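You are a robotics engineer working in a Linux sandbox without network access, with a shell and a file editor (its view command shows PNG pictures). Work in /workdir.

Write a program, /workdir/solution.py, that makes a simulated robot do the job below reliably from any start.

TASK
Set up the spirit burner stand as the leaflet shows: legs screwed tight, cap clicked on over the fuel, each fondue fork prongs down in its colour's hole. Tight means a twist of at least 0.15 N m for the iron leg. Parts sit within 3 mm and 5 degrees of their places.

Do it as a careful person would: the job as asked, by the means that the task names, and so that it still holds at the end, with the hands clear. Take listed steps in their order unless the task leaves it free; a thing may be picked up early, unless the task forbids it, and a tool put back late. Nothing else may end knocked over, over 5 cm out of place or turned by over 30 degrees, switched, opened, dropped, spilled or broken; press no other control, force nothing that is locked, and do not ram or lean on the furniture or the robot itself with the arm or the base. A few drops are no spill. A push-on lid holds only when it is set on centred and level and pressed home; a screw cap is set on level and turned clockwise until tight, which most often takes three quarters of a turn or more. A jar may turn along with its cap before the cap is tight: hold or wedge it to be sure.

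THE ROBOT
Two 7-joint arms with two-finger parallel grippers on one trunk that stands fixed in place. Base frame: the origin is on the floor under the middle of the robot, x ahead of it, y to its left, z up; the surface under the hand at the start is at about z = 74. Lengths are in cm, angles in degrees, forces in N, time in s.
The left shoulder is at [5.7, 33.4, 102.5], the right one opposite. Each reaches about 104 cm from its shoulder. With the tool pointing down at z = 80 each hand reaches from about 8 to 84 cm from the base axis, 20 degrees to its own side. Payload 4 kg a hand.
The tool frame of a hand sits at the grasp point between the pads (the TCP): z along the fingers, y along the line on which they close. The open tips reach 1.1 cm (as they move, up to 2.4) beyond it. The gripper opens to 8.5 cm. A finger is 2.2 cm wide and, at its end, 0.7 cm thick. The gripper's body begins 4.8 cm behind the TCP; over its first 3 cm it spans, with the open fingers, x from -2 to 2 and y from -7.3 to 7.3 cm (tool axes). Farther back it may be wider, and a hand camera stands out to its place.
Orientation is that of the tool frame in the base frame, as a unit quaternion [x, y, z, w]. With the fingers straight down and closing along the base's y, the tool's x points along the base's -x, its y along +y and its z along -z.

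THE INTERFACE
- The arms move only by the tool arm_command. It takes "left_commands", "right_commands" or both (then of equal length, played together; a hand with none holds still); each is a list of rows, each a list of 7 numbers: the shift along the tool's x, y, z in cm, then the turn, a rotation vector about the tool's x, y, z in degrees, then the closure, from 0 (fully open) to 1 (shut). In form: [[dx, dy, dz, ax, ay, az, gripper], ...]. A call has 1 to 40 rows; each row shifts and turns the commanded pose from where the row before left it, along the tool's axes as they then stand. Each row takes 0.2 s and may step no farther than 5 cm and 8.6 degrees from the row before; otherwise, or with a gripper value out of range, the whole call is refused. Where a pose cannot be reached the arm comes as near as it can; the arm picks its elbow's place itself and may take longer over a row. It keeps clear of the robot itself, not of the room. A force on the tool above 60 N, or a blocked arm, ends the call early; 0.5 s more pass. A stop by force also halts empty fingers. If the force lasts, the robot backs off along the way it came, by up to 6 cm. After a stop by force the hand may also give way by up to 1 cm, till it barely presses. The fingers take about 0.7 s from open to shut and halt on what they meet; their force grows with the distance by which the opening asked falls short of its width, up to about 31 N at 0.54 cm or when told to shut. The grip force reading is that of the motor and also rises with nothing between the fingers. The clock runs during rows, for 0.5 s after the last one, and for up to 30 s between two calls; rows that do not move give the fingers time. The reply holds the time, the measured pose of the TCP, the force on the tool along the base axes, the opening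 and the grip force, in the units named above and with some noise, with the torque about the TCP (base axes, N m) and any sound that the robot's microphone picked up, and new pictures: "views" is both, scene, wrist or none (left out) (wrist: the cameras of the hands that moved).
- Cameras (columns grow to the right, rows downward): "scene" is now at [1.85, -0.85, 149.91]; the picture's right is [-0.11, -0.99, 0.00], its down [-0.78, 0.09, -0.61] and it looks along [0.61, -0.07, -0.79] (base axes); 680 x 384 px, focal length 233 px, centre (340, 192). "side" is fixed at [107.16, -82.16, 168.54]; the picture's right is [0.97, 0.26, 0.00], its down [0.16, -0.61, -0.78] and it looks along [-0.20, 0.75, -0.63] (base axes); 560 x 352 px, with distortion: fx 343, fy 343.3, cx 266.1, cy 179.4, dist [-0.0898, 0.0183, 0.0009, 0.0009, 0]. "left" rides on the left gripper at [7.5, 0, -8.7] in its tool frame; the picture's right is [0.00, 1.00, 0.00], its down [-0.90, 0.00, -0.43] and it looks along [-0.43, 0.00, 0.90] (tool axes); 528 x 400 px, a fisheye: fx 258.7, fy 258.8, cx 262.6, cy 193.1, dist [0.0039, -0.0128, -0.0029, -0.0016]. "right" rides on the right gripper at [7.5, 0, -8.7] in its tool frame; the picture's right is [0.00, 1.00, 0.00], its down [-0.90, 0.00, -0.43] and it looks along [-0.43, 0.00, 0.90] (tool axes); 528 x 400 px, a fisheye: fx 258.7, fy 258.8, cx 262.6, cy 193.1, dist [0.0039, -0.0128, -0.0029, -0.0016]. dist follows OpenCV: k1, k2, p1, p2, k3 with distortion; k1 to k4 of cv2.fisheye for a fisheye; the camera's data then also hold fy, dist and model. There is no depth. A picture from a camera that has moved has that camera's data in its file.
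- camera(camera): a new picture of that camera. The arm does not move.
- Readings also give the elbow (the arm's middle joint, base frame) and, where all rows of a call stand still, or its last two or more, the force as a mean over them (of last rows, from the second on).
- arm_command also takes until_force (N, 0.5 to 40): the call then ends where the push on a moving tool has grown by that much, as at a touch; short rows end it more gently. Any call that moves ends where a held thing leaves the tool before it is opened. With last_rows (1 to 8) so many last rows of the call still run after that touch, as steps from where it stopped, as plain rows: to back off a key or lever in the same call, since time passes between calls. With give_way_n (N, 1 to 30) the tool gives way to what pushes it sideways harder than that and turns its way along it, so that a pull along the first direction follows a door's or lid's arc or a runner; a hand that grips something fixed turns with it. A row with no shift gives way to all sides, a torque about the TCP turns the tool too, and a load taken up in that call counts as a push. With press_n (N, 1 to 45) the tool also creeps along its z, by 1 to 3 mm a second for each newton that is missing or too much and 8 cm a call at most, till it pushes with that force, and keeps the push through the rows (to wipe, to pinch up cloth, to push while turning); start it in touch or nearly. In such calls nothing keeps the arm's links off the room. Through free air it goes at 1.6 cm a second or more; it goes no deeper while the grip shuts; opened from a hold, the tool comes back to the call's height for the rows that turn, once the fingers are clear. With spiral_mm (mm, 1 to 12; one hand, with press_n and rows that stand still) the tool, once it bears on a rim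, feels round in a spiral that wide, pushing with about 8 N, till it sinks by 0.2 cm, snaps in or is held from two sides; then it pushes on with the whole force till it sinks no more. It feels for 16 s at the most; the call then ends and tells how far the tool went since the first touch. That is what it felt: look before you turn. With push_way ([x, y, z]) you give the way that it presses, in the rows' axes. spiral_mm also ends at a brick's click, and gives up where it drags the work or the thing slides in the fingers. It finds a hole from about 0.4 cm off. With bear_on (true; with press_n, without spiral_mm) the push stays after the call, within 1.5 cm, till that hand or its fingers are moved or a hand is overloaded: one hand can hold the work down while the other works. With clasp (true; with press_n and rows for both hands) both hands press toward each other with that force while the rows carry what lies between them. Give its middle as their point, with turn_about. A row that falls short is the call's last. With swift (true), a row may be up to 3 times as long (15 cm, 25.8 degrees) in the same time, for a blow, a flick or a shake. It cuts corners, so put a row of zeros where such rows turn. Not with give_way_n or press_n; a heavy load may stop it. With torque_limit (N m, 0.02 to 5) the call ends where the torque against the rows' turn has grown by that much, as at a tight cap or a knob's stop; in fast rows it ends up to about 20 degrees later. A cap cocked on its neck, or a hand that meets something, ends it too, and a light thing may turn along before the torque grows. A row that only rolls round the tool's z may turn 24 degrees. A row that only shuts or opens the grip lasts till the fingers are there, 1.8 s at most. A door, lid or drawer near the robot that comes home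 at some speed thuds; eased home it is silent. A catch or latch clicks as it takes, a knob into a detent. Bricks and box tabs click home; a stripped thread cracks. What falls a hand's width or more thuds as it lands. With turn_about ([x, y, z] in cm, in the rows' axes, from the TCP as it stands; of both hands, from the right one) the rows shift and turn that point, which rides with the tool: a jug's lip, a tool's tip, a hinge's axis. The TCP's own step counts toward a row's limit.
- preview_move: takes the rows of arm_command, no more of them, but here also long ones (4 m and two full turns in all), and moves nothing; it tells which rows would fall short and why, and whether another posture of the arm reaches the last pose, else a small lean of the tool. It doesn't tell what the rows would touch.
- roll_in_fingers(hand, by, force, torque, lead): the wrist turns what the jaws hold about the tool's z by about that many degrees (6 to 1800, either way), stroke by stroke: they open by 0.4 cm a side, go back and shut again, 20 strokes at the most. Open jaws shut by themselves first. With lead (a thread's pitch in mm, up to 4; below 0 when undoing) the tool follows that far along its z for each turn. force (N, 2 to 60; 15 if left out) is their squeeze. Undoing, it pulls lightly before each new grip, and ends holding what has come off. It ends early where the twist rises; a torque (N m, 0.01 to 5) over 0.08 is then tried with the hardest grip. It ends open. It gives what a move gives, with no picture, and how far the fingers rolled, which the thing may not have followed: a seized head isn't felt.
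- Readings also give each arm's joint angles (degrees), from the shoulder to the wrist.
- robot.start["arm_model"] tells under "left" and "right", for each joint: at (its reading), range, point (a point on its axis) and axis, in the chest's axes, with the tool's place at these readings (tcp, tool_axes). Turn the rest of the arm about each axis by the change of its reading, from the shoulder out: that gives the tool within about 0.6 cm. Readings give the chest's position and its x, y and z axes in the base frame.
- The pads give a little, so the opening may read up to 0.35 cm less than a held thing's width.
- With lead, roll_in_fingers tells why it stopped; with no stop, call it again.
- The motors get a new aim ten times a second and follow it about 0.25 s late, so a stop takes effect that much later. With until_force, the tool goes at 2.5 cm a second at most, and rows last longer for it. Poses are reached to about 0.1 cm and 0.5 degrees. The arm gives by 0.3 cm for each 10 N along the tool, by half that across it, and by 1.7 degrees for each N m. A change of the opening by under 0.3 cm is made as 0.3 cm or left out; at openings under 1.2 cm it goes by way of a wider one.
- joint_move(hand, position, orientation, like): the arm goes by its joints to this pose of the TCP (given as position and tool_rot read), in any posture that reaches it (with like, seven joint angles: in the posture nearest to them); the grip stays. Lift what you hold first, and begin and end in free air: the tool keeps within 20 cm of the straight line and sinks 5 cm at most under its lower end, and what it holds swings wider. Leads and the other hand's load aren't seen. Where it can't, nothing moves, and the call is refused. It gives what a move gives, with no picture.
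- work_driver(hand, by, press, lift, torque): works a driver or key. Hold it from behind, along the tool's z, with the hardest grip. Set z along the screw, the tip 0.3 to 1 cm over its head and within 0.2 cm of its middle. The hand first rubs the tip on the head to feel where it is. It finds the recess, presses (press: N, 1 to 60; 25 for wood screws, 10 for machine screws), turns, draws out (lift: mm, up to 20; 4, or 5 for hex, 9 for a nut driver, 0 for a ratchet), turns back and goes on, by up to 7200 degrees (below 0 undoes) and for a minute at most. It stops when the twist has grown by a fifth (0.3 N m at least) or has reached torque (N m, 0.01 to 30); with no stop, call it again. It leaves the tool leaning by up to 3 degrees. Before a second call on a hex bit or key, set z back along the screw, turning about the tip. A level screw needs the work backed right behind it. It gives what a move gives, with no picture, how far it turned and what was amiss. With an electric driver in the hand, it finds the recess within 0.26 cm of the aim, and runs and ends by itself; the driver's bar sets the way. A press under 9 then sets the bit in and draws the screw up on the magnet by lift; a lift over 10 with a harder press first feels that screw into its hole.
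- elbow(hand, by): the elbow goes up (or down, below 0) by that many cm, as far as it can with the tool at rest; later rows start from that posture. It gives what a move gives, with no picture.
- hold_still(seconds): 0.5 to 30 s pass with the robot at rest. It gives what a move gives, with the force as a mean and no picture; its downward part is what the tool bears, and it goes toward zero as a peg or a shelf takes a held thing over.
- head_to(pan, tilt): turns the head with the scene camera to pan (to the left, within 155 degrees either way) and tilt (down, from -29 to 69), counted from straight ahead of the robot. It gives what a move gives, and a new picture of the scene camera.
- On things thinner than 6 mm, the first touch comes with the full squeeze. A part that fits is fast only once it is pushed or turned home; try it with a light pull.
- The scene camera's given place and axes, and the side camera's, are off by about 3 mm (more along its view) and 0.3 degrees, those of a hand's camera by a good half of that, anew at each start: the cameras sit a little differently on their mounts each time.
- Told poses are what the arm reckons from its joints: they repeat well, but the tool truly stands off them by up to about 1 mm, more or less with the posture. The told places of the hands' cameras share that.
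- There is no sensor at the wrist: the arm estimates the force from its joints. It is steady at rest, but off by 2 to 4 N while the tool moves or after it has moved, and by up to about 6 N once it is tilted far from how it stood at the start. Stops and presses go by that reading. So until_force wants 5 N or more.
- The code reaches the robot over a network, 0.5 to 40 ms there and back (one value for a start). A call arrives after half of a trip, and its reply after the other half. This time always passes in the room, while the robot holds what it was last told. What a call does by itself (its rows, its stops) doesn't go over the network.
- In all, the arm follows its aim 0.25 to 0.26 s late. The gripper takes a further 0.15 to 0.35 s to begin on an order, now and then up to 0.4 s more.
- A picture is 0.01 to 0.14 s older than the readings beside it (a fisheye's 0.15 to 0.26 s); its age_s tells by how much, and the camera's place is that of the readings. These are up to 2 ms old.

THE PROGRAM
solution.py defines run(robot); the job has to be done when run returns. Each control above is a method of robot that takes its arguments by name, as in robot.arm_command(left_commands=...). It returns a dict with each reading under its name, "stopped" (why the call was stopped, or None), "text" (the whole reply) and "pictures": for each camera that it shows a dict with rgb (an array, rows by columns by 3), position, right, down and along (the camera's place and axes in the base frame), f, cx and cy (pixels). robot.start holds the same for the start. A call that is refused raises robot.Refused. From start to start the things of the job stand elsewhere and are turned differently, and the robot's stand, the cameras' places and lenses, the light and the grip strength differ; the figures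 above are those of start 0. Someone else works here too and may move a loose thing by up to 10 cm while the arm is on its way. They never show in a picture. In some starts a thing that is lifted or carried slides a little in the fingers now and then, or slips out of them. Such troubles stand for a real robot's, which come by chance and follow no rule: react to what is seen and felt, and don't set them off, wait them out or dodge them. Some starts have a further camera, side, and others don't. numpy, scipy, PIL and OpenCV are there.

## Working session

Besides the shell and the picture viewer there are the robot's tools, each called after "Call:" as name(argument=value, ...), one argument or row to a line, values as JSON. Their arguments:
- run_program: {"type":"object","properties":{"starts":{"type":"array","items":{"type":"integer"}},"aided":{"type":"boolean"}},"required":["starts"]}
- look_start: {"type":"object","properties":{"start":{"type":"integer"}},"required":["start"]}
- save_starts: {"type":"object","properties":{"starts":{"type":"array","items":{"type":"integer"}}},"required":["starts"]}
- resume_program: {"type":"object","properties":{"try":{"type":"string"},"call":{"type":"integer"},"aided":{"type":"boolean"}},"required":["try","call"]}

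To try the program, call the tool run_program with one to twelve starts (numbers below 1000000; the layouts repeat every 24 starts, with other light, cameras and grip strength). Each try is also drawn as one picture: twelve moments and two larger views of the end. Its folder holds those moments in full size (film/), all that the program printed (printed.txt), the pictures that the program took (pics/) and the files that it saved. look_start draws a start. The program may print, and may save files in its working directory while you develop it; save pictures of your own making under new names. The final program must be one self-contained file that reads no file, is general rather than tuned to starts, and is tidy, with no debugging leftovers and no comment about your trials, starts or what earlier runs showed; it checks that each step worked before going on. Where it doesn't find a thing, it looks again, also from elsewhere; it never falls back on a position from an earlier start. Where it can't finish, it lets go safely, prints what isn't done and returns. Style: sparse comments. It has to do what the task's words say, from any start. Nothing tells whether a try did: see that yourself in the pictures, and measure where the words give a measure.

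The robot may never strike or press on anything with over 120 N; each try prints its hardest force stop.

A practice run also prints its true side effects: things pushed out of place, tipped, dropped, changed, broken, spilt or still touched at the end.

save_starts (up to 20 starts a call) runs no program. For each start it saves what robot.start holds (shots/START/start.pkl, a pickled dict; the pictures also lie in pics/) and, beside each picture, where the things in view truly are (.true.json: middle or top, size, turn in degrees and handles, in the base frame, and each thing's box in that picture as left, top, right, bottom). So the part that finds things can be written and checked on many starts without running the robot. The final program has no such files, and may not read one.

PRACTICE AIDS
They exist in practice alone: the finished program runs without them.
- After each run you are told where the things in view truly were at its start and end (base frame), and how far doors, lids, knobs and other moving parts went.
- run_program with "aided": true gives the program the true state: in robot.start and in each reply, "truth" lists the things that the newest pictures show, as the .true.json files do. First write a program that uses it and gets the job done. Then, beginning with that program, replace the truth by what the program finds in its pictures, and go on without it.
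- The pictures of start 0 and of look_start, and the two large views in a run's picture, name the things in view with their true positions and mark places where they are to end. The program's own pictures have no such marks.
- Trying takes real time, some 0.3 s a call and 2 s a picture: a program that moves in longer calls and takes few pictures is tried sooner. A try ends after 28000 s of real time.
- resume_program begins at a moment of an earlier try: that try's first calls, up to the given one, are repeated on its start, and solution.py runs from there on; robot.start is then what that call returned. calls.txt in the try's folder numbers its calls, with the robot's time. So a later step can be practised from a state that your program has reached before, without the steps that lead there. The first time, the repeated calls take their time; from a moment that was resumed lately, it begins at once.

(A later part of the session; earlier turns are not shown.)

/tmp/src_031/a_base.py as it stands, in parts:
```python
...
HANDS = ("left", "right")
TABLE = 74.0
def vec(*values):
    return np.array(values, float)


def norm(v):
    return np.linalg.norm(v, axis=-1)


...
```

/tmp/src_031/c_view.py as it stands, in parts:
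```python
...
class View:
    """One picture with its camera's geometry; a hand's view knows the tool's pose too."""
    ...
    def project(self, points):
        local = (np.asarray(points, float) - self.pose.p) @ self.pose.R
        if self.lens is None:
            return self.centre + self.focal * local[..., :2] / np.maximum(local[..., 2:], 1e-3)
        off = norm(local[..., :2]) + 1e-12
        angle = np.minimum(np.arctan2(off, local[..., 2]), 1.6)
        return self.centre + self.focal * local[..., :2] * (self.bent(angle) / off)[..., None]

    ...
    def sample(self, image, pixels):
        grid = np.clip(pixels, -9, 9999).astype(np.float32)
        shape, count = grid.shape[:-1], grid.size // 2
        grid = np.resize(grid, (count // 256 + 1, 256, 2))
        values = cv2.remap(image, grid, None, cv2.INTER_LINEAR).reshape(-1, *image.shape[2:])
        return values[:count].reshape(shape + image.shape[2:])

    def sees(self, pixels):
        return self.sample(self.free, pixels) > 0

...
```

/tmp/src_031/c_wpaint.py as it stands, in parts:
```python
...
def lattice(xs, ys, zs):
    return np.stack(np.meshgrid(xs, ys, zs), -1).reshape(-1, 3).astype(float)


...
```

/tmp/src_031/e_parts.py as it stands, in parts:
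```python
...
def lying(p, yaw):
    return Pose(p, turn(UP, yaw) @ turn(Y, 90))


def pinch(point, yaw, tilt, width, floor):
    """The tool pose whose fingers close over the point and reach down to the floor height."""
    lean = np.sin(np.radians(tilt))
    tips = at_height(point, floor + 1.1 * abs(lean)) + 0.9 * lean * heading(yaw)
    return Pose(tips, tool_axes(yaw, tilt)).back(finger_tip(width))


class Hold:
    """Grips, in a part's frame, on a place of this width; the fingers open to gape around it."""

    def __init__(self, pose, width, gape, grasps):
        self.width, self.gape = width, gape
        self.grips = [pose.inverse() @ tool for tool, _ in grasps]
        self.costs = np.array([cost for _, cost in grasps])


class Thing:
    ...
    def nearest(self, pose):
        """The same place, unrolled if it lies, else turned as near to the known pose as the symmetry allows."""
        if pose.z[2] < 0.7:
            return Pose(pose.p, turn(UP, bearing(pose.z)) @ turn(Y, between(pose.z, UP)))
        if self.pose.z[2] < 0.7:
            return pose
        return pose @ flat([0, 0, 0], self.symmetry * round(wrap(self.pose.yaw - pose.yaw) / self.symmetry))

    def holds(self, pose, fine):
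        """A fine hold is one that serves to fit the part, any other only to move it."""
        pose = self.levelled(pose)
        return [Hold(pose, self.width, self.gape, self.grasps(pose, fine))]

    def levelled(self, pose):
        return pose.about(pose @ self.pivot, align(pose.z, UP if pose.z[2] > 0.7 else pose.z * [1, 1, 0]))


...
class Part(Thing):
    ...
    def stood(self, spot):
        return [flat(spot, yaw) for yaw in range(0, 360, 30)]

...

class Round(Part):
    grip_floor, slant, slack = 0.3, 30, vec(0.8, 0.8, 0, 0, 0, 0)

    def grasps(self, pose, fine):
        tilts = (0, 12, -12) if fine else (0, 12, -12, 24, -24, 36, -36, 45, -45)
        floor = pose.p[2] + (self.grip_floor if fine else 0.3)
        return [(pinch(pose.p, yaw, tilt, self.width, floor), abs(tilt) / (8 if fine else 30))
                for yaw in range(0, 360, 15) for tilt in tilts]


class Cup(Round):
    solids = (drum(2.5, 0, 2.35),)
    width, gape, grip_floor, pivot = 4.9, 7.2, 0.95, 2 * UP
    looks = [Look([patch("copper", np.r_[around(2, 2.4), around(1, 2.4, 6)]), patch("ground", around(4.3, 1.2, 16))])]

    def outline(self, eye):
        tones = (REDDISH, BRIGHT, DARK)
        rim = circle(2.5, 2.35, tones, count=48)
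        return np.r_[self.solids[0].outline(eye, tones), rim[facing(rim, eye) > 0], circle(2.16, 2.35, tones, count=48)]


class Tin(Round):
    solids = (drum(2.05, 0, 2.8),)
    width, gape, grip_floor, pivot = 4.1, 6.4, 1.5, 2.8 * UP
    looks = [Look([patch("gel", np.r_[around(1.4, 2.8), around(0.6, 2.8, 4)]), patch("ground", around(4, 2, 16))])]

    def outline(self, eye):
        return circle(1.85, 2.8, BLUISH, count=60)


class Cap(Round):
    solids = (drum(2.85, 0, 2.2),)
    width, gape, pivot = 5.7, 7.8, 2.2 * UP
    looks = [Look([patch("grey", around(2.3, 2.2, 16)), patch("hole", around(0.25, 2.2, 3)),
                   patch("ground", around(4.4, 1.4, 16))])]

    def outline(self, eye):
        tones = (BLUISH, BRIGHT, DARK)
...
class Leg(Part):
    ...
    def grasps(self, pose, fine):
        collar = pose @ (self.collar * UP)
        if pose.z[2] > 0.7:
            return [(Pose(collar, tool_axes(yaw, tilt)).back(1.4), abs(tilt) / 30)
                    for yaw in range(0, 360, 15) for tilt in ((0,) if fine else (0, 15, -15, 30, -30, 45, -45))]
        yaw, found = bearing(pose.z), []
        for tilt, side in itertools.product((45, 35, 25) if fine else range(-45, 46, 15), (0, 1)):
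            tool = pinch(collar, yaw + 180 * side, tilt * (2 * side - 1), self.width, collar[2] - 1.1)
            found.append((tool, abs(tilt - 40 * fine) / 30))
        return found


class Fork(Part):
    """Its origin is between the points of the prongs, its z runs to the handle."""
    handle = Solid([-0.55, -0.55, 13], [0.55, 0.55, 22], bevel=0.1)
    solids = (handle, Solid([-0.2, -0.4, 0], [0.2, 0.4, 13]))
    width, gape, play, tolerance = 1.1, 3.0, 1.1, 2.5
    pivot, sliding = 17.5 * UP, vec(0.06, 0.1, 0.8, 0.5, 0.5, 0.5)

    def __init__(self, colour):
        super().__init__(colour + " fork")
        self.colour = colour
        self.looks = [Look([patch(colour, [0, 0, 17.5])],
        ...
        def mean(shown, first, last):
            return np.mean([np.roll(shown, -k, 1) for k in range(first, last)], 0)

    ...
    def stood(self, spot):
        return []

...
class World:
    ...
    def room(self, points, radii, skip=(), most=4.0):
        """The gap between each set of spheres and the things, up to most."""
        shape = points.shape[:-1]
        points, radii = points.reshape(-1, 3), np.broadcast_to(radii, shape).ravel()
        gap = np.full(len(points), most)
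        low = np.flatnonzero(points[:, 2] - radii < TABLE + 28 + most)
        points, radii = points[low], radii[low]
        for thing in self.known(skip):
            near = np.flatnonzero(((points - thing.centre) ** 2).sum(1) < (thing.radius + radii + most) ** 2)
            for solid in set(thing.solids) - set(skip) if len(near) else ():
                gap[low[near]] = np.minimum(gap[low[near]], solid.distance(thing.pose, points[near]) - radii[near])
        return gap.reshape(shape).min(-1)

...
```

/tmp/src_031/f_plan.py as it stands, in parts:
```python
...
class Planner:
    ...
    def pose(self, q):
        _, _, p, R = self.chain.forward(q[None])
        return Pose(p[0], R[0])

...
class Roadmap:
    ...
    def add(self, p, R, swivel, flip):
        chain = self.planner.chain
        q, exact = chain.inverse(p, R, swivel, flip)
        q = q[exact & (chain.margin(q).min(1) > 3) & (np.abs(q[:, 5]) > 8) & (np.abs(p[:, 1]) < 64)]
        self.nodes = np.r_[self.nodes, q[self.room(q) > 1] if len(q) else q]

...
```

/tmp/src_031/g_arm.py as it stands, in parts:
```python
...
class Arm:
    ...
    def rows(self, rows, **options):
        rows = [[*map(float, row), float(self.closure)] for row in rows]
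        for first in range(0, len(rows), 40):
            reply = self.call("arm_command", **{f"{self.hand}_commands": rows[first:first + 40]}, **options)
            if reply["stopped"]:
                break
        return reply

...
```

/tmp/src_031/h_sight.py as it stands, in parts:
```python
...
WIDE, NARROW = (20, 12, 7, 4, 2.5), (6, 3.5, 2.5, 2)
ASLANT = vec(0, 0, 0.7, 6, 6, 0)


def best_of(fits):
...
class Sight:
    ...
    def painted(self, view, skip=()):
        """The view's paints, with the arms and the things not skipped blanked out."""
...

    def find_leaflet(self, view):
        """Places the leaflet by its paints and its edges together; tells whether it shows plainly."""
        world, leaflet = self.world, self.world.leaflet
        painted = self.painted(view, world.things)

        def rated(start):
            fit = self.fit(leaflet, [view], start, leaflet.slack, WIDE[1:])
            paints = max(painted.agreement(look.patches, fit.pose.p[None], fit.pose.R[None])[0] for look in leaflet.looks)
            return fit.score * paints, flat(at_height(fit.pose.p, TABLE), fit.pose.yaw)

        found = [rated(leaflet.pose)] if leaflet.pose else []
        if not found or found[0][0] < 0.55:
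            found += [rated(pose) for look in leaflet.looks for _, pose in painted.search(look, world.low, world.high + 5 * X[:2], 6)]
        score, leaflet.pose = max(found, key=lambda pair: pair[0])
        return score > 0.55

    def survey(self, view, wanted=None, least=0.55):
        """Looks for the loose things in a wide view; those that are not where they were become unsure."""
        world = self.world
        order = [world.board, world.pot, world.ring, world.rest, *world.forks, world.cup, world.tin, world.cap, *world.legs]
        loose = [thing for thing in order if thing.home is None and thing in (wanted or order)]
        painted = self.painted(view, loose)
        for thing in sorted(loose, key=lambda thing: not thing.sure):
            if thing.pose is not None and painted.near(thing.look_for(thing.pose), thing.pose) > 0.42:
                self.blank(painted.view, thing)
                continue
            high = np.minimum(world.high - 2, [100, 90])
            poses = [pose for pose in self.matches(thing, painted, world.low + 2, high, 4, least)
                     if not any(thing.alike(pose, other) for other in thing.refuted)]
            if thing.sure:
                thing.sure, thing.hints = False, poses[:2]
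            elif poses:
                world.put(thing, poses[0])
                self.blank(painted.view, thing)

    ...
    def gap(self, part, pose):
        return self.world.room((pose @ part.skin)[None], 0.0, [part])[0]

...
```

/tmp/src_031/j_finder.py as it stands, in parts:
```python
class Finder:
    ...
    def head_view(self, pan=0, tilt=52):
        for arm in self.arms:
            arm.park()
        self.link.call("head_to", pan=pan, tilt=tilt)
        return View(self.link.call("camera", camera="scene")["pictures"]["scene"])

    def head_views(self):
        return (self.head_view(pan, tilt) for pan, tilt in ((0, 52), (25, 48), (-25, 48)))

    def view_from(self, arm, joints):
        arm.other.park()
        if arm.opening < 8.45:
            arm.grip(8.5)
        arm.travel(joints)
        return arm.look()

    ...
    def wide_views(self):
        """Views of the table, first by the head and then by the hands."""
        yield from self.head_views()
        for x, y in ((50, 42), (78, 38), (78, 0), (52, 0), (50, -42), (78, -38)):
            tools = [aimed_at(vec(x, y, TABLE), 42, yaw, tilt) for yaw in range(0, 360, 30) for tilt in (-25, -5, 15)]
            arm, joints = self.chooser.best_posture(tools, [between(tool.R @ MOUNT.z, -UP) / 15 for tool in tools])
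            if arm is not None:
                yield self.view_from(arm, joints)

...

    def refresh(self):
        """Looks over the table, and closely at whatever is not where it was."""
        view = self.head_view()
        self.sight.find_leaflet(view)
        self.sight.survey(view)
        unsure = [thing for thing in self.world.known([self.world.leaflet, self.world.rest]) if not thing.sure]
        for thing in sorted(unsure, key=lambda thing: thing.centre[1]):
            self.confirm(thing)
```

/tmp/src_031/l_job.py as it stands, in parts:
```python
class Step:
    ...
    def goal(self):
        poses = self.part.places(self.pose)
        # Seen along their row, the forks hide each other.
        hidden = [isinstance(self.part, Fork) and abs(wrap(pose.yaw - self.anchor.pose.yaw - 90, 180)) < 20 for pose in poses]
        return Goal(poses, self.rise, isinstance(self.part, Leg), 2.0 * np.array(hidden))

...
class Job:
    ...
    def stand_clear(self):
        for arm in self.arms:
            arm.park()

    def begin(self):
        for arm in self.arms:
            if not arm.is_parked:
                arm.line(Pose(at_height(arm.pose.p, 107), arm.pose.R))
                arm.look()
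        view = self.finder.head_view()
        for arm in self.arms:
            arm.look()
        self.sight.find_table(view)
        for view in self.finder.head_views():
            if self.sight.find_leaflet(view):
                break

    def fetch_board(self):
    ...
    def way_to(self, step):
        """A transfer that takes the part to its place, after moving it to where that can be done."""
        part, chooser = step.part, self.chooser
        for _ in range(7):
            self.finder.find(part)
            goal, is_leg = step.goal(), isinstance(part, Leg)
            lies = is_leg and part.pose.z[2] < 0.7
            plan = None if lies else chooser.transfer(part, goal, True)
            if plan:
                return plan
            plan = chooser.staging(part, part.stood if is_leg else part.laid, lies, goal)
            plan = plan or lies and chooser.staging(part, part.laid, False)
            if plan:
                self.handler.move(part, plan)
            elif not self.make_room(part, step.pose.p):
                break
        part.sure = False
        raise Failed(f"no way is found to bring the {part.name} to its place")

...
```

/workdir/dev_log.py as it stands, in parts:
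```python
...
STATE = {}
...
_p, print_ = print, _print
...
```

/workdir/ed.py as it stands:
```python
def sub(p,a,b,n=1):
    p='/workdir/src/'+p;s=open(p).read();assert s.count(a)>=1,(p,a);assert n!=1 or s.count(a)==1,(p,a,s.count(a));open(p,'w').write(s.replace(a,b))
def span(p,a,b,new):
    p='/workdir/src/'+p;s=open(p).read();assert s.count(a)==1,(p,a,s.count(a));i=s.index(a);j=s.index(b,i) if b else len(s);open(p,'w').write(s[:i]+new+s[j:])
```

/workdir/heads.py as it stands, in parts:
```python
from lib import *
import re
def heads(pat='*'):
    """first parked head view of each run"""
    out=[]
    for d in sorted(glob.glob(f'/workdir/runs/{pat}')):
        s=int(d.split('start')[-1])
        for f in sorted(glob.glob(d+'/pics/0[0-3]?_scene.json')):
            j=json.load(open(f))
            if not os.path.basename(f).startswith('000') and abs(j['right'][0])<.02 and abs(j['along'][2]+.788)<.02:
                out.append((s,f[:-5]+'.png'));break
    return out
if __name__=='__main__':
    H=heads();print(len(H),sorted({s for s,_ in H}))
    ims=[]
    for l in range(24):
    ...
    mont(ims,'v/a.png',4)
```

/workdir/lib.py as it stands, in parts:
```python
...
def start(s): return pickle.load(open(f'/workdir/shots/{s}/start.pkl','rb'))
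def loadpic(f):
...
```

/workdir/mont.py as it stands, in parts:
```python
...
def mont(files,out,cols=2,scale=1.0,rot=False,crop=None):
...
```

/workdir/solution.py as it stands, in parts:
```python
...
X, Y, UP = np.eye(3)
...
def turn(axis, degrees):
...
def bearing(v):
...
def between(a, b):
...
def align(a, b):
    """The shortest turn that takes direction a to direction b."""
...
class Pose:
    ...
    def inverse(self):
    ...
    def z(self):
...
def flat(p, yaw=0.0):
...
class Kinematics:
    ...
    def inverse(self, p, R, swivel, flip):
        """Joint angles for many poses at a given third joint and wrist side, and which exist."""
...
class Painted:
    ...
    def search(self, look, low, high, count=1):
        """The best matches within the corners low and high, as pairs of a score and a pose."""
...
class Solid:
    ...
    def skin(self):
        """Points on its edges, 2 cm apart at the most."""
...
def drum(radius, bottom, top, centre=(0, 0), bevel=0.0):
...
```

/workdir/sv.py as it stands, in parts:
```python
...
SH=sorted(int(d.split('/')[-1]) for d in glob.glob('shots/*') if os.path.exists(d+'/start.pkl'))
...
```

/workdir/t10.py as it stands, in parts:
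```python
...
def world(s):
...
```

View /workdir/v/a.png

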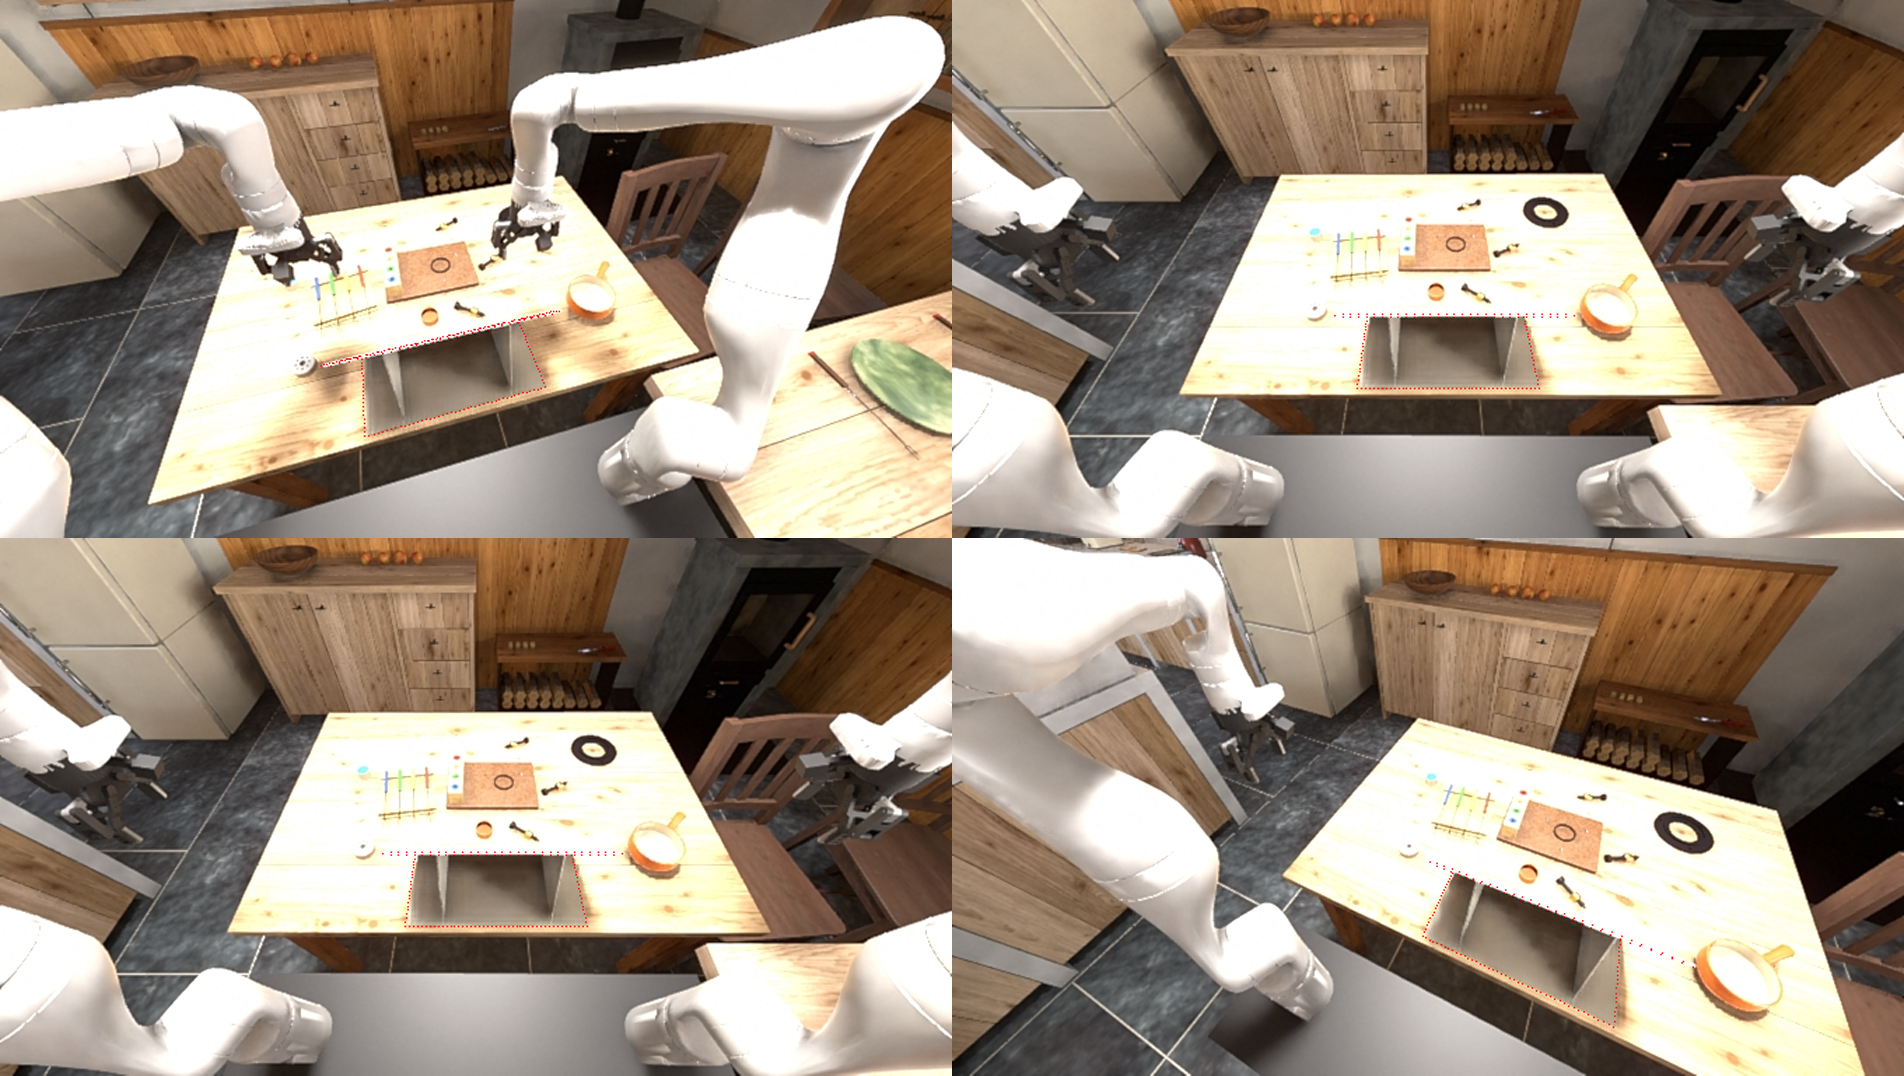

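```bash
cd /workdir && cat > t63.py <<'E'
from heads import *
pts=lattice(np.arange(28,92,1.5),np.arange(-50,50,1.5),[TABLE])
def stat(f):
    v=View(loadpic(f));c=v.sample(v.rgb,v.project(pts));lin=(v.rgb/255)**2.2
    return f"mean {v.rgb.mean():.0f} lin {lin.mean():.3f} med {np.median(v.rgb):.0f} table {np.median(c,0).round()} clipB {(c[:,2]>248).mean():.2f} clipG {(c[:,1]>248).mean():.2f} clipR {(c[:,0]>248).mean():.2f}"
for f in sorted(glob.glob('runs/037_start126/pics/*_scene.png'))[:9]: print(f[-13:],stat(f))
for f in sorted(glob.glob('runs/037_start126/pics/*_left.png'))[:7]:
    v=View(loadpic(f));print(f[-13:],v.rgb[v.free>0].mean().round(),(v.rgb[...,2]>248).mean().round(2),(v.rgb[...,0]>248).mean().round(2))
seen=set();rows=[]
for s,f in heads()[::-1]:
    if s in seen: continue
    seen.add(s);v=View(loadpic(f));c=v.sample(v.rgb,v.project(pts));rows.append((np.median(c,0).sum(),s,stat(f)))
for r in sorted(rows)[::-1][:14]+sorted(rows)[:2]: print(r[1:])
print(len(rows))
E
python t63.py
```

```text
000_scene.png mean 152 lin 0.441 med 146 table [254. 253. 212.] clipB 0.27 clipG 0.53 clipR 0.63
011_scene.png mean 137 lin 0.367 med 129 table [255. 254. 241.] clipB 0.40 clipG 0.70 clipR 0.75
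012_scene.png mean 137 lin 0.367 med 129 table [255. 254. 241.] clipB 0.40 clipG 0.70 clipR 0.75
017_scene.png mean 137 lin 0.367 med 129 table [255. 254. 241.] clipB 0.39 clipG 0.70 clipR 0.75
018_scene.png mean 137 lin 0.367 med 129 table [255. 254. 241.] clipB 0.40 clipG 0.70 clipR 0.75
019_scene.png mean 144 lin 0.394 med 137 table [255. 254. 241.] clipB 0.40 clipG 0.70 clipR 0.75
020_scene.png mean 144 lin 0.394 med 137 table [255. 254. 241.] clipB 0.41 clipG 0.70 clipR 0.75
021_scene.png mean 145 lin 0.406 med 135 table [255. 254. 239.] clipB 0.38 clipG 0.69 clipR 0.75
022_scene.png mean 145 lin 0.406 med 135 table [255. 254. 239.] clipB 0.38 clipG 0.69 clipR 0.75
/000_left.png 110.0 0.0 0.0
/003_left.png 102.0 0.0 0.0
/014_left.png 75.0 0.0 0.0
/079_left.png 123.0 0.0 0.0
/083_left.png 113.0 0.0 0.0
/086_left.png 148.0 0.0 0.0
1036_left.png 143.0 0.0 0.0
(126, 'mean 137 lin 0.367 med 129 table [255. 254. 241.] clipB 0.40 clipG 0.70 clipR 0.75')
(35, 'mean 126 lin 0.309 med 109 table [249. 227. 184.] clipB 0.02 clipG 0.17 clipR 0.54')
(97, 'mean 111 lin 0.243 med 99 table [235. 211. 171.] clipB 0.00 clipG 0.00 clipR 0.06')
(112, 'mean 153 lin 0.417 med 156 table [245. 210. 162.] clipB 0.00 clipG 0.02 clipR 0.43')
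(1, 'mean 120 lin 0.280 med 109 table [242. 206. 162.] clipB 0.00 clipG 0.02 clipR 0.37')
(114, 'mean 136 lin 0.339 med 133 table [226. 201. 169.] clipB 0.00 clipG 0.01 clipR 0.11')
(129, 'mean 114 lin 0.247 med 105 table [238. 203. 154.] clipB 0.00 clipG 0.02 clipR 0.30')
(121, 'mean 99 lin 0.205 med 86 table [243. 201. 149.] clipB 0.00 clipG 0.03 clipR 0.40')
(18, 'mean 144 lin 0.372 med 139 table [238. 199. 154.] clipB 0.00 clipG 0.01 clipR 0.33')
(104, 'mean 121 lin 0.281 med 106 table [234. 196. 152.] clipB 0.00 clipG 0.01 clipR 0.19')
(4, 'mean 128 lin 0.304 med 125 table [228. 195. 154.] clipB 0.00 clipG 0.00 clipR 0.12')
(101, 'mean 108 lin 0.232 med 94 table [232. 196. 147.] clipB 0.00 clipG 0.05 clipR 0.18')
(19, 'mean 131 lin 0.303 med 127 table [226. 190. 149.] clipB 0.00 clipG 0.00 clipR 0.11')
(0, 'mean 110 lin 0.229 med 96 table [206. 192. 165.] clipB 0.00 clipG 0.01 clipR 0.00')
(2, 'mean 88 lin 0.135 med 82 table [161. 133. 105.] clipB 0.00 clipG 0.00 clipR 0.00')
(16, 'mean 101 lin 0.176 med 100 table [164. 136. 106.] clipB 0.00 clipG 0.00 clipR 0.00')
48
```

```bash
cd /workdir && cat runs/*/log.txt | grep -o "the .* slipped out" | sed 's/leg [0-9]/leg/; s/the [a-z]* fork/the fork/' | sort | uniq -c; ls runs | wc -l; grep -h "LANDED" runs/*/log.txt | cut -c1-170 | grep -v "leg" | head -20; grep -l "tin slipped\|cup slipped\|cap slipped\|ring slipped\|caquelon slipped" runs/*/log.txt; cat > t64.py <<'E'
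from sv import *
pts=lattice(np.arange(28,92,1.5),np.arange(-50,50,1.5),[TABLE]);rows=[]
for s in SH:
    st=start(s);v=View(st['pictures']['scene']);c=v.sample(v.rgb,v.project(pts))
    h=[(np.asarray(st['pictures'][k]['rgb'])[40:220,120:400]>248).mean((0,1)).round(2).tolist() for k in HANDS]
    rows.append((np.percentile(c,60,axis=0).sum(),s,np.percentile(c,60,axis=0).round().tolist(),h))
for r in sorted(rows)[::-1][:12]+sorted(rows)[:3]: print(r[1:])
print('hands');
for r in sorted(rows,key=lambda r:-max(sum(x) for x in r[3]))[:8]: print(r[1:])
E
python t64.py
```

```text
      3 the burner cap slipped out
      5 the burner cup slipped out
      4 the caquelon slipped out
     13 the fork slipped out
      3 the fuel tin slipped out
     41 the leg slipped out
      4 the pot ring slipped out
95
[1439s c806]   LANDED [('green dipping fork', [59.3, 16.4, 76.3], 96)]
[1043s c525]   LANDED [('pot ring', [47.7, 30.9, 74.7], 0)]
[1242s c579]   LANDED [('small caquelon', [71.0, 31.8, 77.4], 0)]
[172s c130]   LANDED [('fuel tin', [70.2, 33.5, 75.4], 0)]
[1220s c657]   LANDED [('yellow dipping fork', [65.2, -24.5, 76.1], 90)]
[211s c147]   LANDED [('burner cup', [58.5, -6.1, 77.2], 0)]
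[122s c88]   LANDED [('burner cup', [52.2, 18.2, 75.2], 0)]
[1290s c653]   LANDED [('green dipping fork', [56.2, -37.4, 76.1], 90)]
[124s c88]   LANDED [('burner cup', [58.6, 11.4, 75.2], 0)]
[1497s c837]   LANDED [('green dipping fork', [53.9, 23.7, 74.5], 90)]
[1647s c948]   LANDED [('blue dipping fork', [59.0, 23.3, 74.5], 90)]
[233s c175]   LANDED [('burner cap', [77.9, -31.3, 75.1], 0)]
[1802s c430]   LANDED [('pot ring', [45.6, 4.6, 85.9], 5)]
[1842s c458]   LANDED [('pot ring', [45.7, 4.5, 85.9], 5)]
runs/020_start4/log.txt
runs/025_start11/log.txt
runs/025_start4/log.txt
runs/026_start17/log.txt
runs/026_start21/log.txt
runs/026_start9/log.txt
runs/027_start9/log.txt
runs/028_start8/log.txt
runs/029_start8/log.txt
runs/037_start122/log.txt
(1073, [252.0, 237.0, 193.0], [[0.0, 0.0, 0.0], [0.46, 0.27, 0.12]])
(1018, [251.0, 223.0, 183.0], [[0.38, 0.0, 0.0], [0.31, 0.09, 0.01]])
(1021, [252.0, 229.0, 176.0], [[0.36, 0.35, 0.04], [0.19, 0.02, 0.0]])
(1010, [244.0, 226.0, 185.0], [[0.03, 0.0, 0.0], [0.0, 0.0, 0.0]])
(1030, [245.0, 222.0, 182.0], [[0.41, 0.07, 0.0], [0.12, 0.02, 0.0]])
(1052, [249.0, 220.0, 178.0], [[0.5, 0.15, 0.0], [0.2, 0.01, 0.0]])
(1044, [250.0, 222.0, 175.0], [[0.06, 0.01, 0.0], [0.47, 0.25, 0.01]])
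(1105, [245.0, 220.0, 176.0], [[0.31, 0.04, 0.01], [0.01, 0.0, 0.0]])
(35, [244.0, 216.0, 174.0], [[0.3, 0.19, 0.04], [0.55, 0.37, 0.06]])
(1115, [244.0, 206.0, 154.0], [[0.18, 0.0, 0.0], [0.01, 0.0, 0.0]])
(1059, [247.0, 204.0, 150.0], [[0.0, 0.0, 0.0], [0.0, 0.0, 0.0]])
(1046, [233.0, 201.0, 166.0], [[0.24, 0.05, 0.0], [0.57, 0.32, 0.04]])
(1054, [159.0, 129.0, 91.0], [[0.05, 0.0, 0.0], [0.0, 0.0, 0.0]])
(1063, [156.0, 129.0, 102.0], [[0.01, 0.0, 0.0], [0.0, 0.0, 0.0]])
(1060, [159.0, 131.0, 99.0], [[0.0, 0.0, 0.0], [0.0, 0.0, 0.0]])
hands
(35, [244.0, 216.0, 174.0], [[0.3, 0.19, 0.04], [0.55, 0.37, 0.06]])
(23, [216.0, 178.0, 135.0], [[0.7, 0.24, 0.0], [0.1, 0.01, 0.0]])
(1046, [233.0, 201.0, 166.0], [[0.24, 0.05, 0.0], [0.57, 0.32, 0.04]])
(1073, [252.0, 237.0, 193.0], [[0.0, 0.0, 0.0], [0.46, 0.27, 0.12]])
(1097, [221.0, 176.0, 130.0], [[0.6, 0.19, 0.02], [0.36, 0.09, 0.0]])
(1123, [212.0, 178.0, 136.0], [[0.3, 0.02, 0.01], [0.68, 0.12, 0.0]])
(1021, [252.0, 229.0, 176.0], [[0.36, 0.35, 0.04], [0.19, 0.02, 0.0]])
(30, [246.0, 201.0, 151.0], [[0.54, 0.19, 0.0], [0.0, 0.0, 0.0]])
```

```bash
cd /workdir && awk -F'[][s]' '$2>150 && $2<420' runs/037_start122/log.txt | cut -c1-190 | head -60
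```

```text
[158s c109] leaflet True [41.43 -2.27] -1
[158s c109] survey unsure: [] missing: []
[158s c109] grasp fuel tin right cost 4.1 tilt 0 to [63.4  -6.19 76.4 ]
[170s c116]   locate fuel tin True 1.00/60 at [44.09 24.39 76.8 ] by [-0.04 -0.01  0.  ] 0.0deg
[173s c119]   locate fuel tin True 1.00/60 at [44.1  24.35 76.8 ] by [ 0.   -0.04  0.  ] 0.0deg
[176s c122]   locate fuel tin True 1.00/60 at [44.11 24.31 76.8 ] by [ 0.01 -0.04  0.  ] 0.0deg
[181s c127]   grasped 4.09
[184s c130]     fit fuel tin hand 0.98/42 [ 0.01  0.01  0.13 -0.   -0.02  0.  ] sd [0.01 0.02 0.03 0.2  0.15 0.2 ]
[186s c131]   stopped joint_move stopped (right hand): the held thing left the tool; the commanded pose is now the measured one
[186s c131]   SWING the fuel tin slipped out of the fingers [ 32.5  60.1 -27.   37.8  24.3  84.9  25.4] [ 20.18  55.31 -30.    37.52  24.79  91.04  25.75] [57.81  9.75 90.45] [63.1  -2.15 96
[186s c131] !! 186 s: the fuel tin slipped out of the fingers
[199s c139] leaflet True [41.43 -2.26] -1
[199s c139] survey unsure: [('fuel tin', [44.0, 24.0])] missing: []
[211s c144]   locate fuel tin False 0.23/53 at [41.72 17.52 76.8 ] by [-2.46 -6.74 -3.88] 0.4deg
[219s c147]   locate fuel tin False 0.22/37 at [40.75 16.38 76.8 ] by [-3.43 -7.88 -3.88] 0.4deg
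[225s c151] survey unsure: [] missing: ['fuel tin']
[227s c153] survey unsure: [] missing: ['fuel tin']
[229s c155] survey unsure: [] missing: ['fuel tin']
[232s c158] survey unsure: [] missing: ['fuel tin']
[237s c161] survey unsure: [] missing: ['fuel tin']
[241s c164] survey unsure: [] missing: ['fuel tin']
[247s c167] survey unsure: [] missing: ['fuel tin']
[256s c173] survey unsure: [] missing: ['fuel tin']
[261s c176] survey unsure: [] missing: ['fuel tin']
[268s c180] survey unsure: [('fuel tin', [79.0, -18.0])] missing: []
[274s c184]   locate fuel tin False 0.27/60 at [ 77.97 -17.56  76.8 ] by [-1.17  0.3  -0.  ] 0.0deg
[291s c188]   locate fuel tin False 0.60/25 at [75.48 -6.19 76.8 ] by [-3.67 11.67 -0.  ] 0.1deg
[308s c193] survey unsure: [('fuel tin', [76.0, -3.0])] missing: []
[317s c199]   locate fuel tin False 0.37/60 at [63.2  -6.01 78.8 ] by [-12.52  -3.     2.  ] 0.0deg
[335s c204]   locate fuel tin True 0.90/60 at [64.36 -7.21 80.59] by [-11.36  -4.21   3.79] 0.9deg
[335s c204] grasp fuel tin right cost 3.1 tilt 1 to [63.4  -6.19 76.4 ]
[343s c208]   locate fuel tin True 0.83/60 at [63.98 -7.08 80.59] by [-0.37  0.13  0.  ] 0.0deg
[346s c211]   locate fuel tin True 0.83/60 at [64.13 -7.21 80.59] by [ 0.15 -0.14  0.  ] 0.0deg
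[349s c214]   locate fuel tin False 0.42/60 at [64.4  -7.55 80.59] by [ 0.27 -0.34 -0.  ] 0.0deg
[354s c219] !! 354 s: the fingers missed the fuel tin
[372s c226] leaflet True [41.44 -2.28] -1
[372s c226] survey unsure: [('fuel tin', [64.0, -7.0])] missing: []
[389s c232]   locate fuel tin True 0.58/60 at [63.52 -7.66 80.59] by [-0.61 -0.44  0.  ] 0.0deg
[389s c232] grasp fuel tin right cost 3.1 tilt 1 to [63.4  -6.19 76.4 ]
[395s c236]   locate fuel tin True 0.73/60 at [63.48 -7.22 80.59] by [-0.04  0.44  0.  ] 0.0deg
[398s c239]   locate fuel tin True 0.87/60 at [63.51 -7.42 80.59] by [ 0.04 -0.2   0.  ] 0.0deg
[401s c242]   locate fuel tin False 0.45/60 at [63.61 -7.82 80.59] by [ 0.09 -0.4  -0.  ] 0.0deg
[406s c247] !! 406 s: the fingers missed the fuel tin
```

```bash
cd /workdir && cat > t65.py <<'E'
from lib import *
d='runs/037_start122/pics/';c=vec(52,14.3,76.05);ims=[]
for f in sorted(glob.glob(d+'*.png')):
    n=int(os.path.basename(f).split('_')[0])
    if not (136<n<235): continue
    v=View(loadpic(f));u=v.project(c);dist=norm(c-v.pose.p)
    if not v.sees(u[None])[0] or (n>153 and 'scene' in f): continue
    r=int(258*5/dist)+2;x,y=u.astype(int);im=np.pad(cv2.imread(f),((r,r),(r,r),(0,0)))[y:y+2*r,x:x+2*r]
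    im=cv2.resize(im,(240,240),interpolation=cv2.INTER_CUBIC);cv2.putText(im,f'{os.path.basename(f)[:-4]} {dist:.0f}',(2,14),0,.45,(0,0,255),1);ims.append(im)
mont(ims[:24],'v/a.png',8)
E
python t65.py; python vw.py 037_start122 204f 208f 232f; cp v/a.png v/b.png; python t65.py
```

```text
(no output)
```

View /workdir/v/a.png

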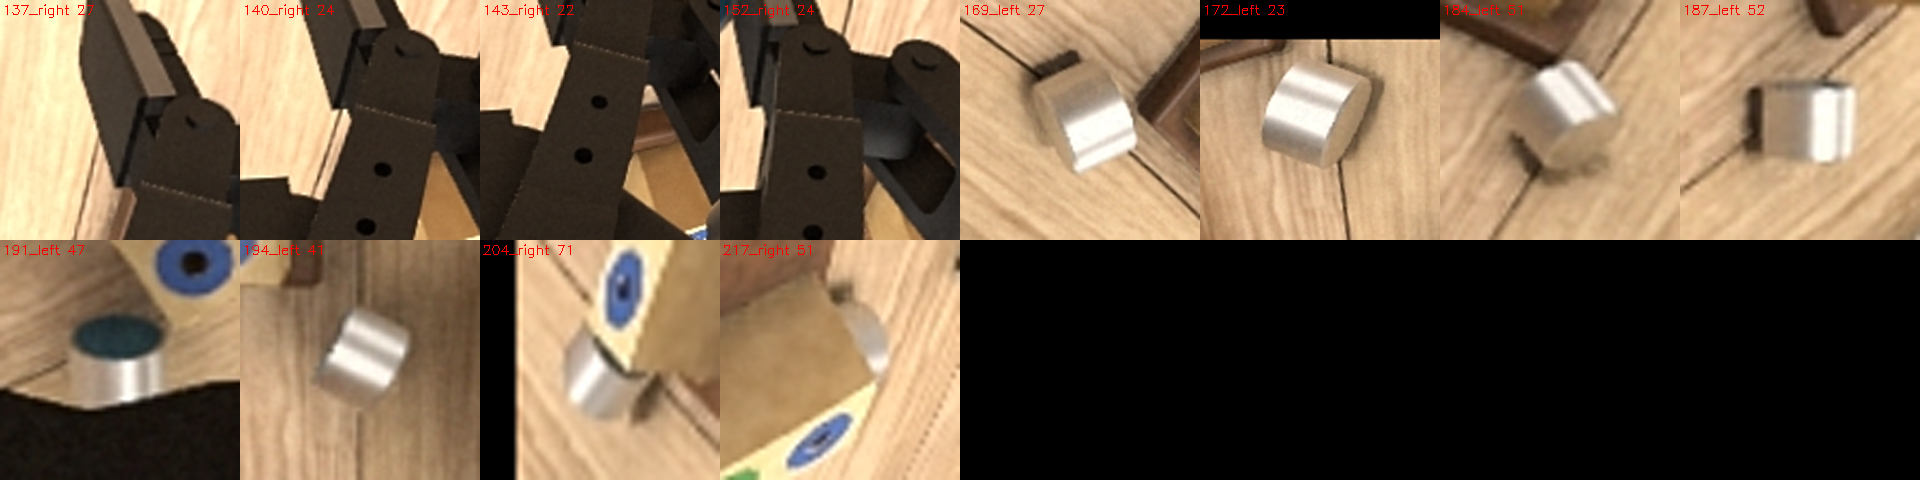

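View /workdir/v/b.png

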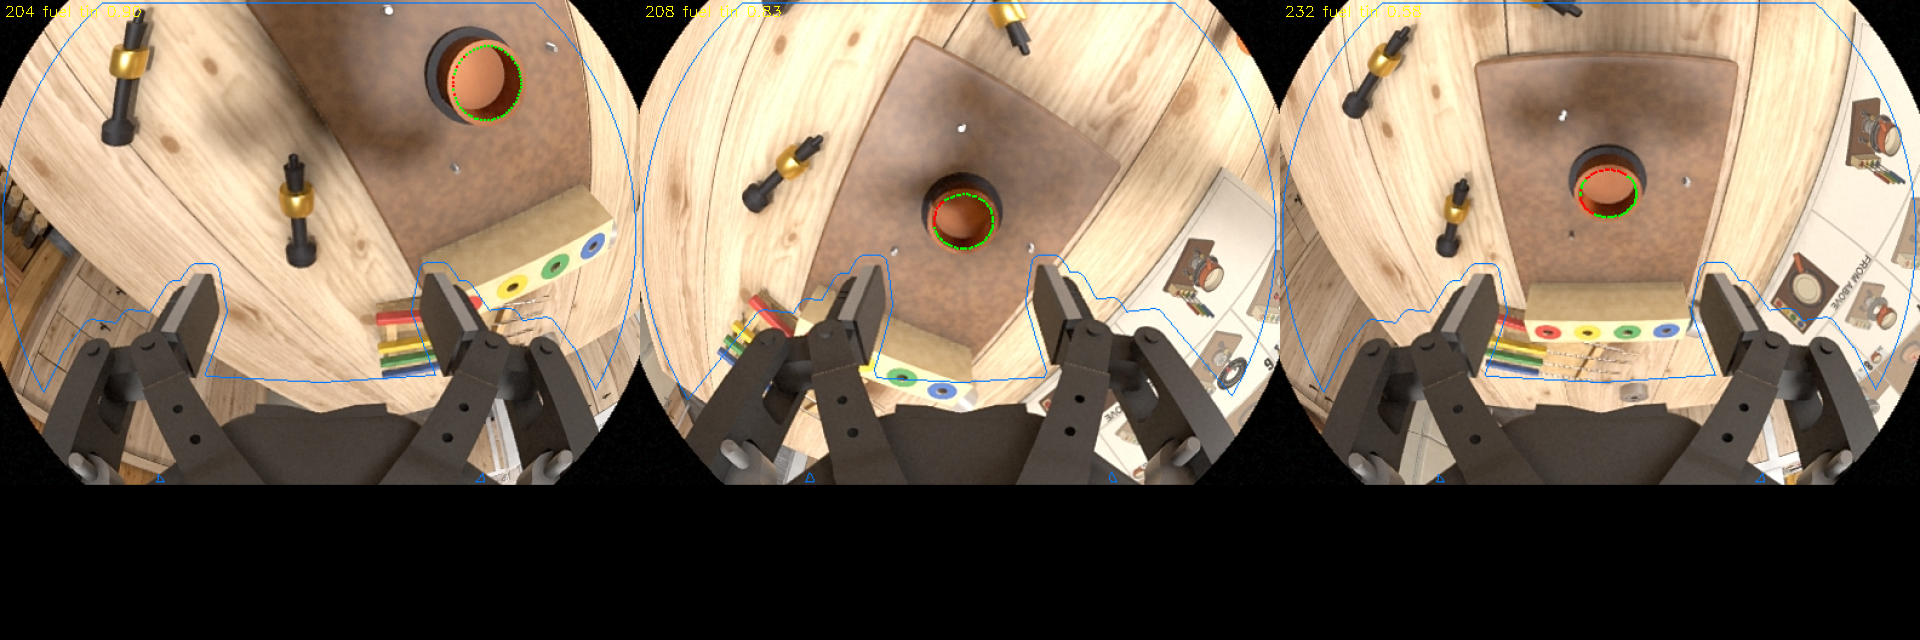

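```bash
cd /workdir && cat > /tmp/e2.py <<'E'
from ed import *
# leaflet
sub('e_parts.py','''        points, radii = points[low], radii[low]
''','''        points, radii = points[low], radii[low]
        if self.leaflet.pose is None and self.leaflet not in skip:
            # Until it is found, the leaflet may stand anywhere.
            gap[low] = np.minimum(most, points[:, 2] - radii - TABLE - self.leaflet.skin[:, 2].max())
''')
span('h_sight.py','    def find_leaflet','        world, leaflet','''    def leaflet_in(self, view):
        """How plainly the leaflet shows, by its paints and its edges together, and where."""
''')
span('h_sight.py','        if not found or found[0][0] < 0.55','    def survey','''        if not found or found[0][0] < PLAIN:
            found += [rated(pose) for look in leaflet.looks for _, pose in painted.search(look, world.low, world.high + 5 * X[:2], 6)]
        return max(found, key=lambda pair: pair[0])

''')
sub('h_sight.py','ASLANT = vec(0, 0, 0.7, 6, 6, 0)\n','ASLANT = vec(0, 0, 0.7, 6, 6, 0)\nPLAIN = 0.55\n')
span('j_finder.py','    def head_views','    def view_from','')
sub('j_finder.py','        yield from self.head_views()\n','''        for pan, tilt in ((0, 52), (25, 48), (-25, 48)):
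            yield self.head_view(pan, tilt)
''')
sub('j_finder.py','''    def refresh(self):''','''    def find_leaflet(self):
        found = []
        for view in self.wide_views():
            found.append(self.sight.leaflet_in(view))
            if found[-1][0] > PLAIN:
                break
        self.world.leaflet.pose = max(found, key=lambda pair: pair[0])[1]

    def refresh(self):''')
sub('j_finder.py','''        self.sight.find_leaflet(view)
''','''        score, pose = self.sight.leaflet_in(view)
        if score > PLAIN:
            self.world.leaflet.pose = pose
''')
sub('l_job.py','''        for view in self.finder.head_views():
            if self.sight.find_leaflet(view):
                break
''','''        self.finder.find_leaflet()
''')
# round parts in any stance
span('e_parts.py','        if pose.z[2] < 0.7:\n            return Pose(pose.p, turn(UP, bearing','    def holds','''        if abs(pose.z[2]) < 0.7:
            return Pose(pose.p, turn(UP, bearing(pose.z)) @ turn(Y, between(pose.z, UP)))
        if self.pose.z[2] * np.sign(pose.z[2]) < 0.7:
            return pose
        return pose @ flat([0, 0, 0], self.symmetry * round((pose.inverse() @ self.pose).yaw / self.symmetry))

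''')
sub('e_parts.py','align(pose.z, UP if pose.z[2] > 0.7 else pose.z * [1, 1, 0])','align(pose.z, pose.z * (UP if abs(pose.z[2]) > 0.7 else [1, 1, 0]))')
span('e_parts.py','class Round(Part):','class Cup','''class Round(Part):
    """A drum. If it falls over, it is righted by quarter turns."""
    grip_floor, slant = 0.3, 30

    @property
    def height(self):
        return 2 * self.middle[2]

    def laid(self, spot):
        if self.pose.z[2] > 0.7:
            return self.stood(spot)
        rolls = range(0, 360, 30) if self.pose.z[2] < -0.7 else [0]
        return [lying(spot + self.width / 2 * UP, yaw) @ flat([0, 0, 0], roll) for yaw in range(0, 360, 30) for roll in rolls]

    def holds(self, pose, fine):
        """On its side it can also be moved by its faces."""
        if fine or abs(pose.z[2]) > 0.7:
            return super().holds(pose, fine)
        pose = self.levelled(pose)
        middle, yaw = pose @ self.middle, bearing(pose.z)
        grasps = [(pinch(middle, yaw + side, tilt, self.height, middle[2] - 1.2), 1 + abs(tilt) / 30)
                  for tilt in range(-45, 46, 15) for side in (90, -90)]
        return [*super().holds(pose, fine), Hold(pose, self.height, self.height + 2.2, grasps)]

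    def grasps(self, pose, fine):
        if pose.z[2] < -0.7:
            return [(pinch(pose.p, pose.yaw + yaw, tilt, self.width, pose.p[2] - self.height + 0.3), 0)
                    for yaw in range(0, 360, 30) for tilt in (45, -45)]
        if pose.z[2] < 0.7:
            return lying_grasps(pose @ (1.7 * UP), bearing(pose.z), self.width, 1.4, fine)
        tilts = (0, 12, -12) if fine else (0, 12, -12, 24, -24, 36, -36, 45, -45)
        floor = pose.p[2] + (self.grip_floor if fine else 0.3)
        return [(pinch(pose.p, yaw, tilt, self.width, floor), abs(tilt) / (8 if fine else 30))
                for yaw in range(0, 360, 15) for tilt in tilts]


''')
sub('e_parts.py','''class Hold:''','''def lying_grasps(point, yaw, width, depth, fine):
    """Grasps across a part whose top points to yaw; the fine ones lean so that it can be stood up."""
    return [(pinch(point, yaw + 180 * side, tilt * (2 * side - 1), width, point[2] - depth), abs(tilt - 40 * fine) / 30)
            for tilt in ((45, 35, 25) if fine else range(-45, 46, 15)) for side in (0, 1)]


class Hold:''')
span('e_parts.py','        yaw, found = bearing(pose.z), []','\n\nclass Fork','''        return lying_grasps(collar, bearing(pose.z), self.width, 1.1, fine)
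''')
sub('l_job.py','''            goal, is_leg = step.goal(), isinstance(part, Leg)
            lies = is_leg and part.pose.z[2] < 0.7
''','''            goal, is_fork = step.goal(), isinstance(part, Fork)
            lies = not is_fork and part.pose.z[2] < 0.7
''')
sub('l_job.py','part.stood if is_leg else part.laid, lies, goal','part.laid if is_fork else part.stood, lies, goal')
E
PYTHONPATH=. python /tmp/e2.py && sed -i 's/^wrap_method(Sight, "find_leaflet".*/wrap_method(Sight, "leaflet_in", lambda s, r, v: log("leaflet", round(r[0], 2), r[1].p[:2], round(r[1].yaw)))/' dev_log.py && cat > x_leaf.py <<'E'

def run(robot):
    job = STATE["job"] = Job(robot); STATE["link"] = job.link
    job.finder.find_leaflet = lambda: None
    job.begin()
    out = []
    for v in job.finder.wide_views():
        out.append(dict(png=cv2.imencode(".png", v.rgb.astype(np.uint8))[1], free=cv2.imencode(".png", job.sight.painted(v).view.free)[1], cam=(v.pose.p, v.pose.R),
                        tool=(v.pose.p, v.pose.R), lens=(v.focal, v.centre, v.lens), bounds=(job.world.low, job.world.high)))
    job.stand_clear()
    pickle.dump(out, open("wide.pkl", "wb")); _p(len(out))
E
./mk.sh 12 && cat x_leaf.py >> solution.py
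```

```text
(no output)
```

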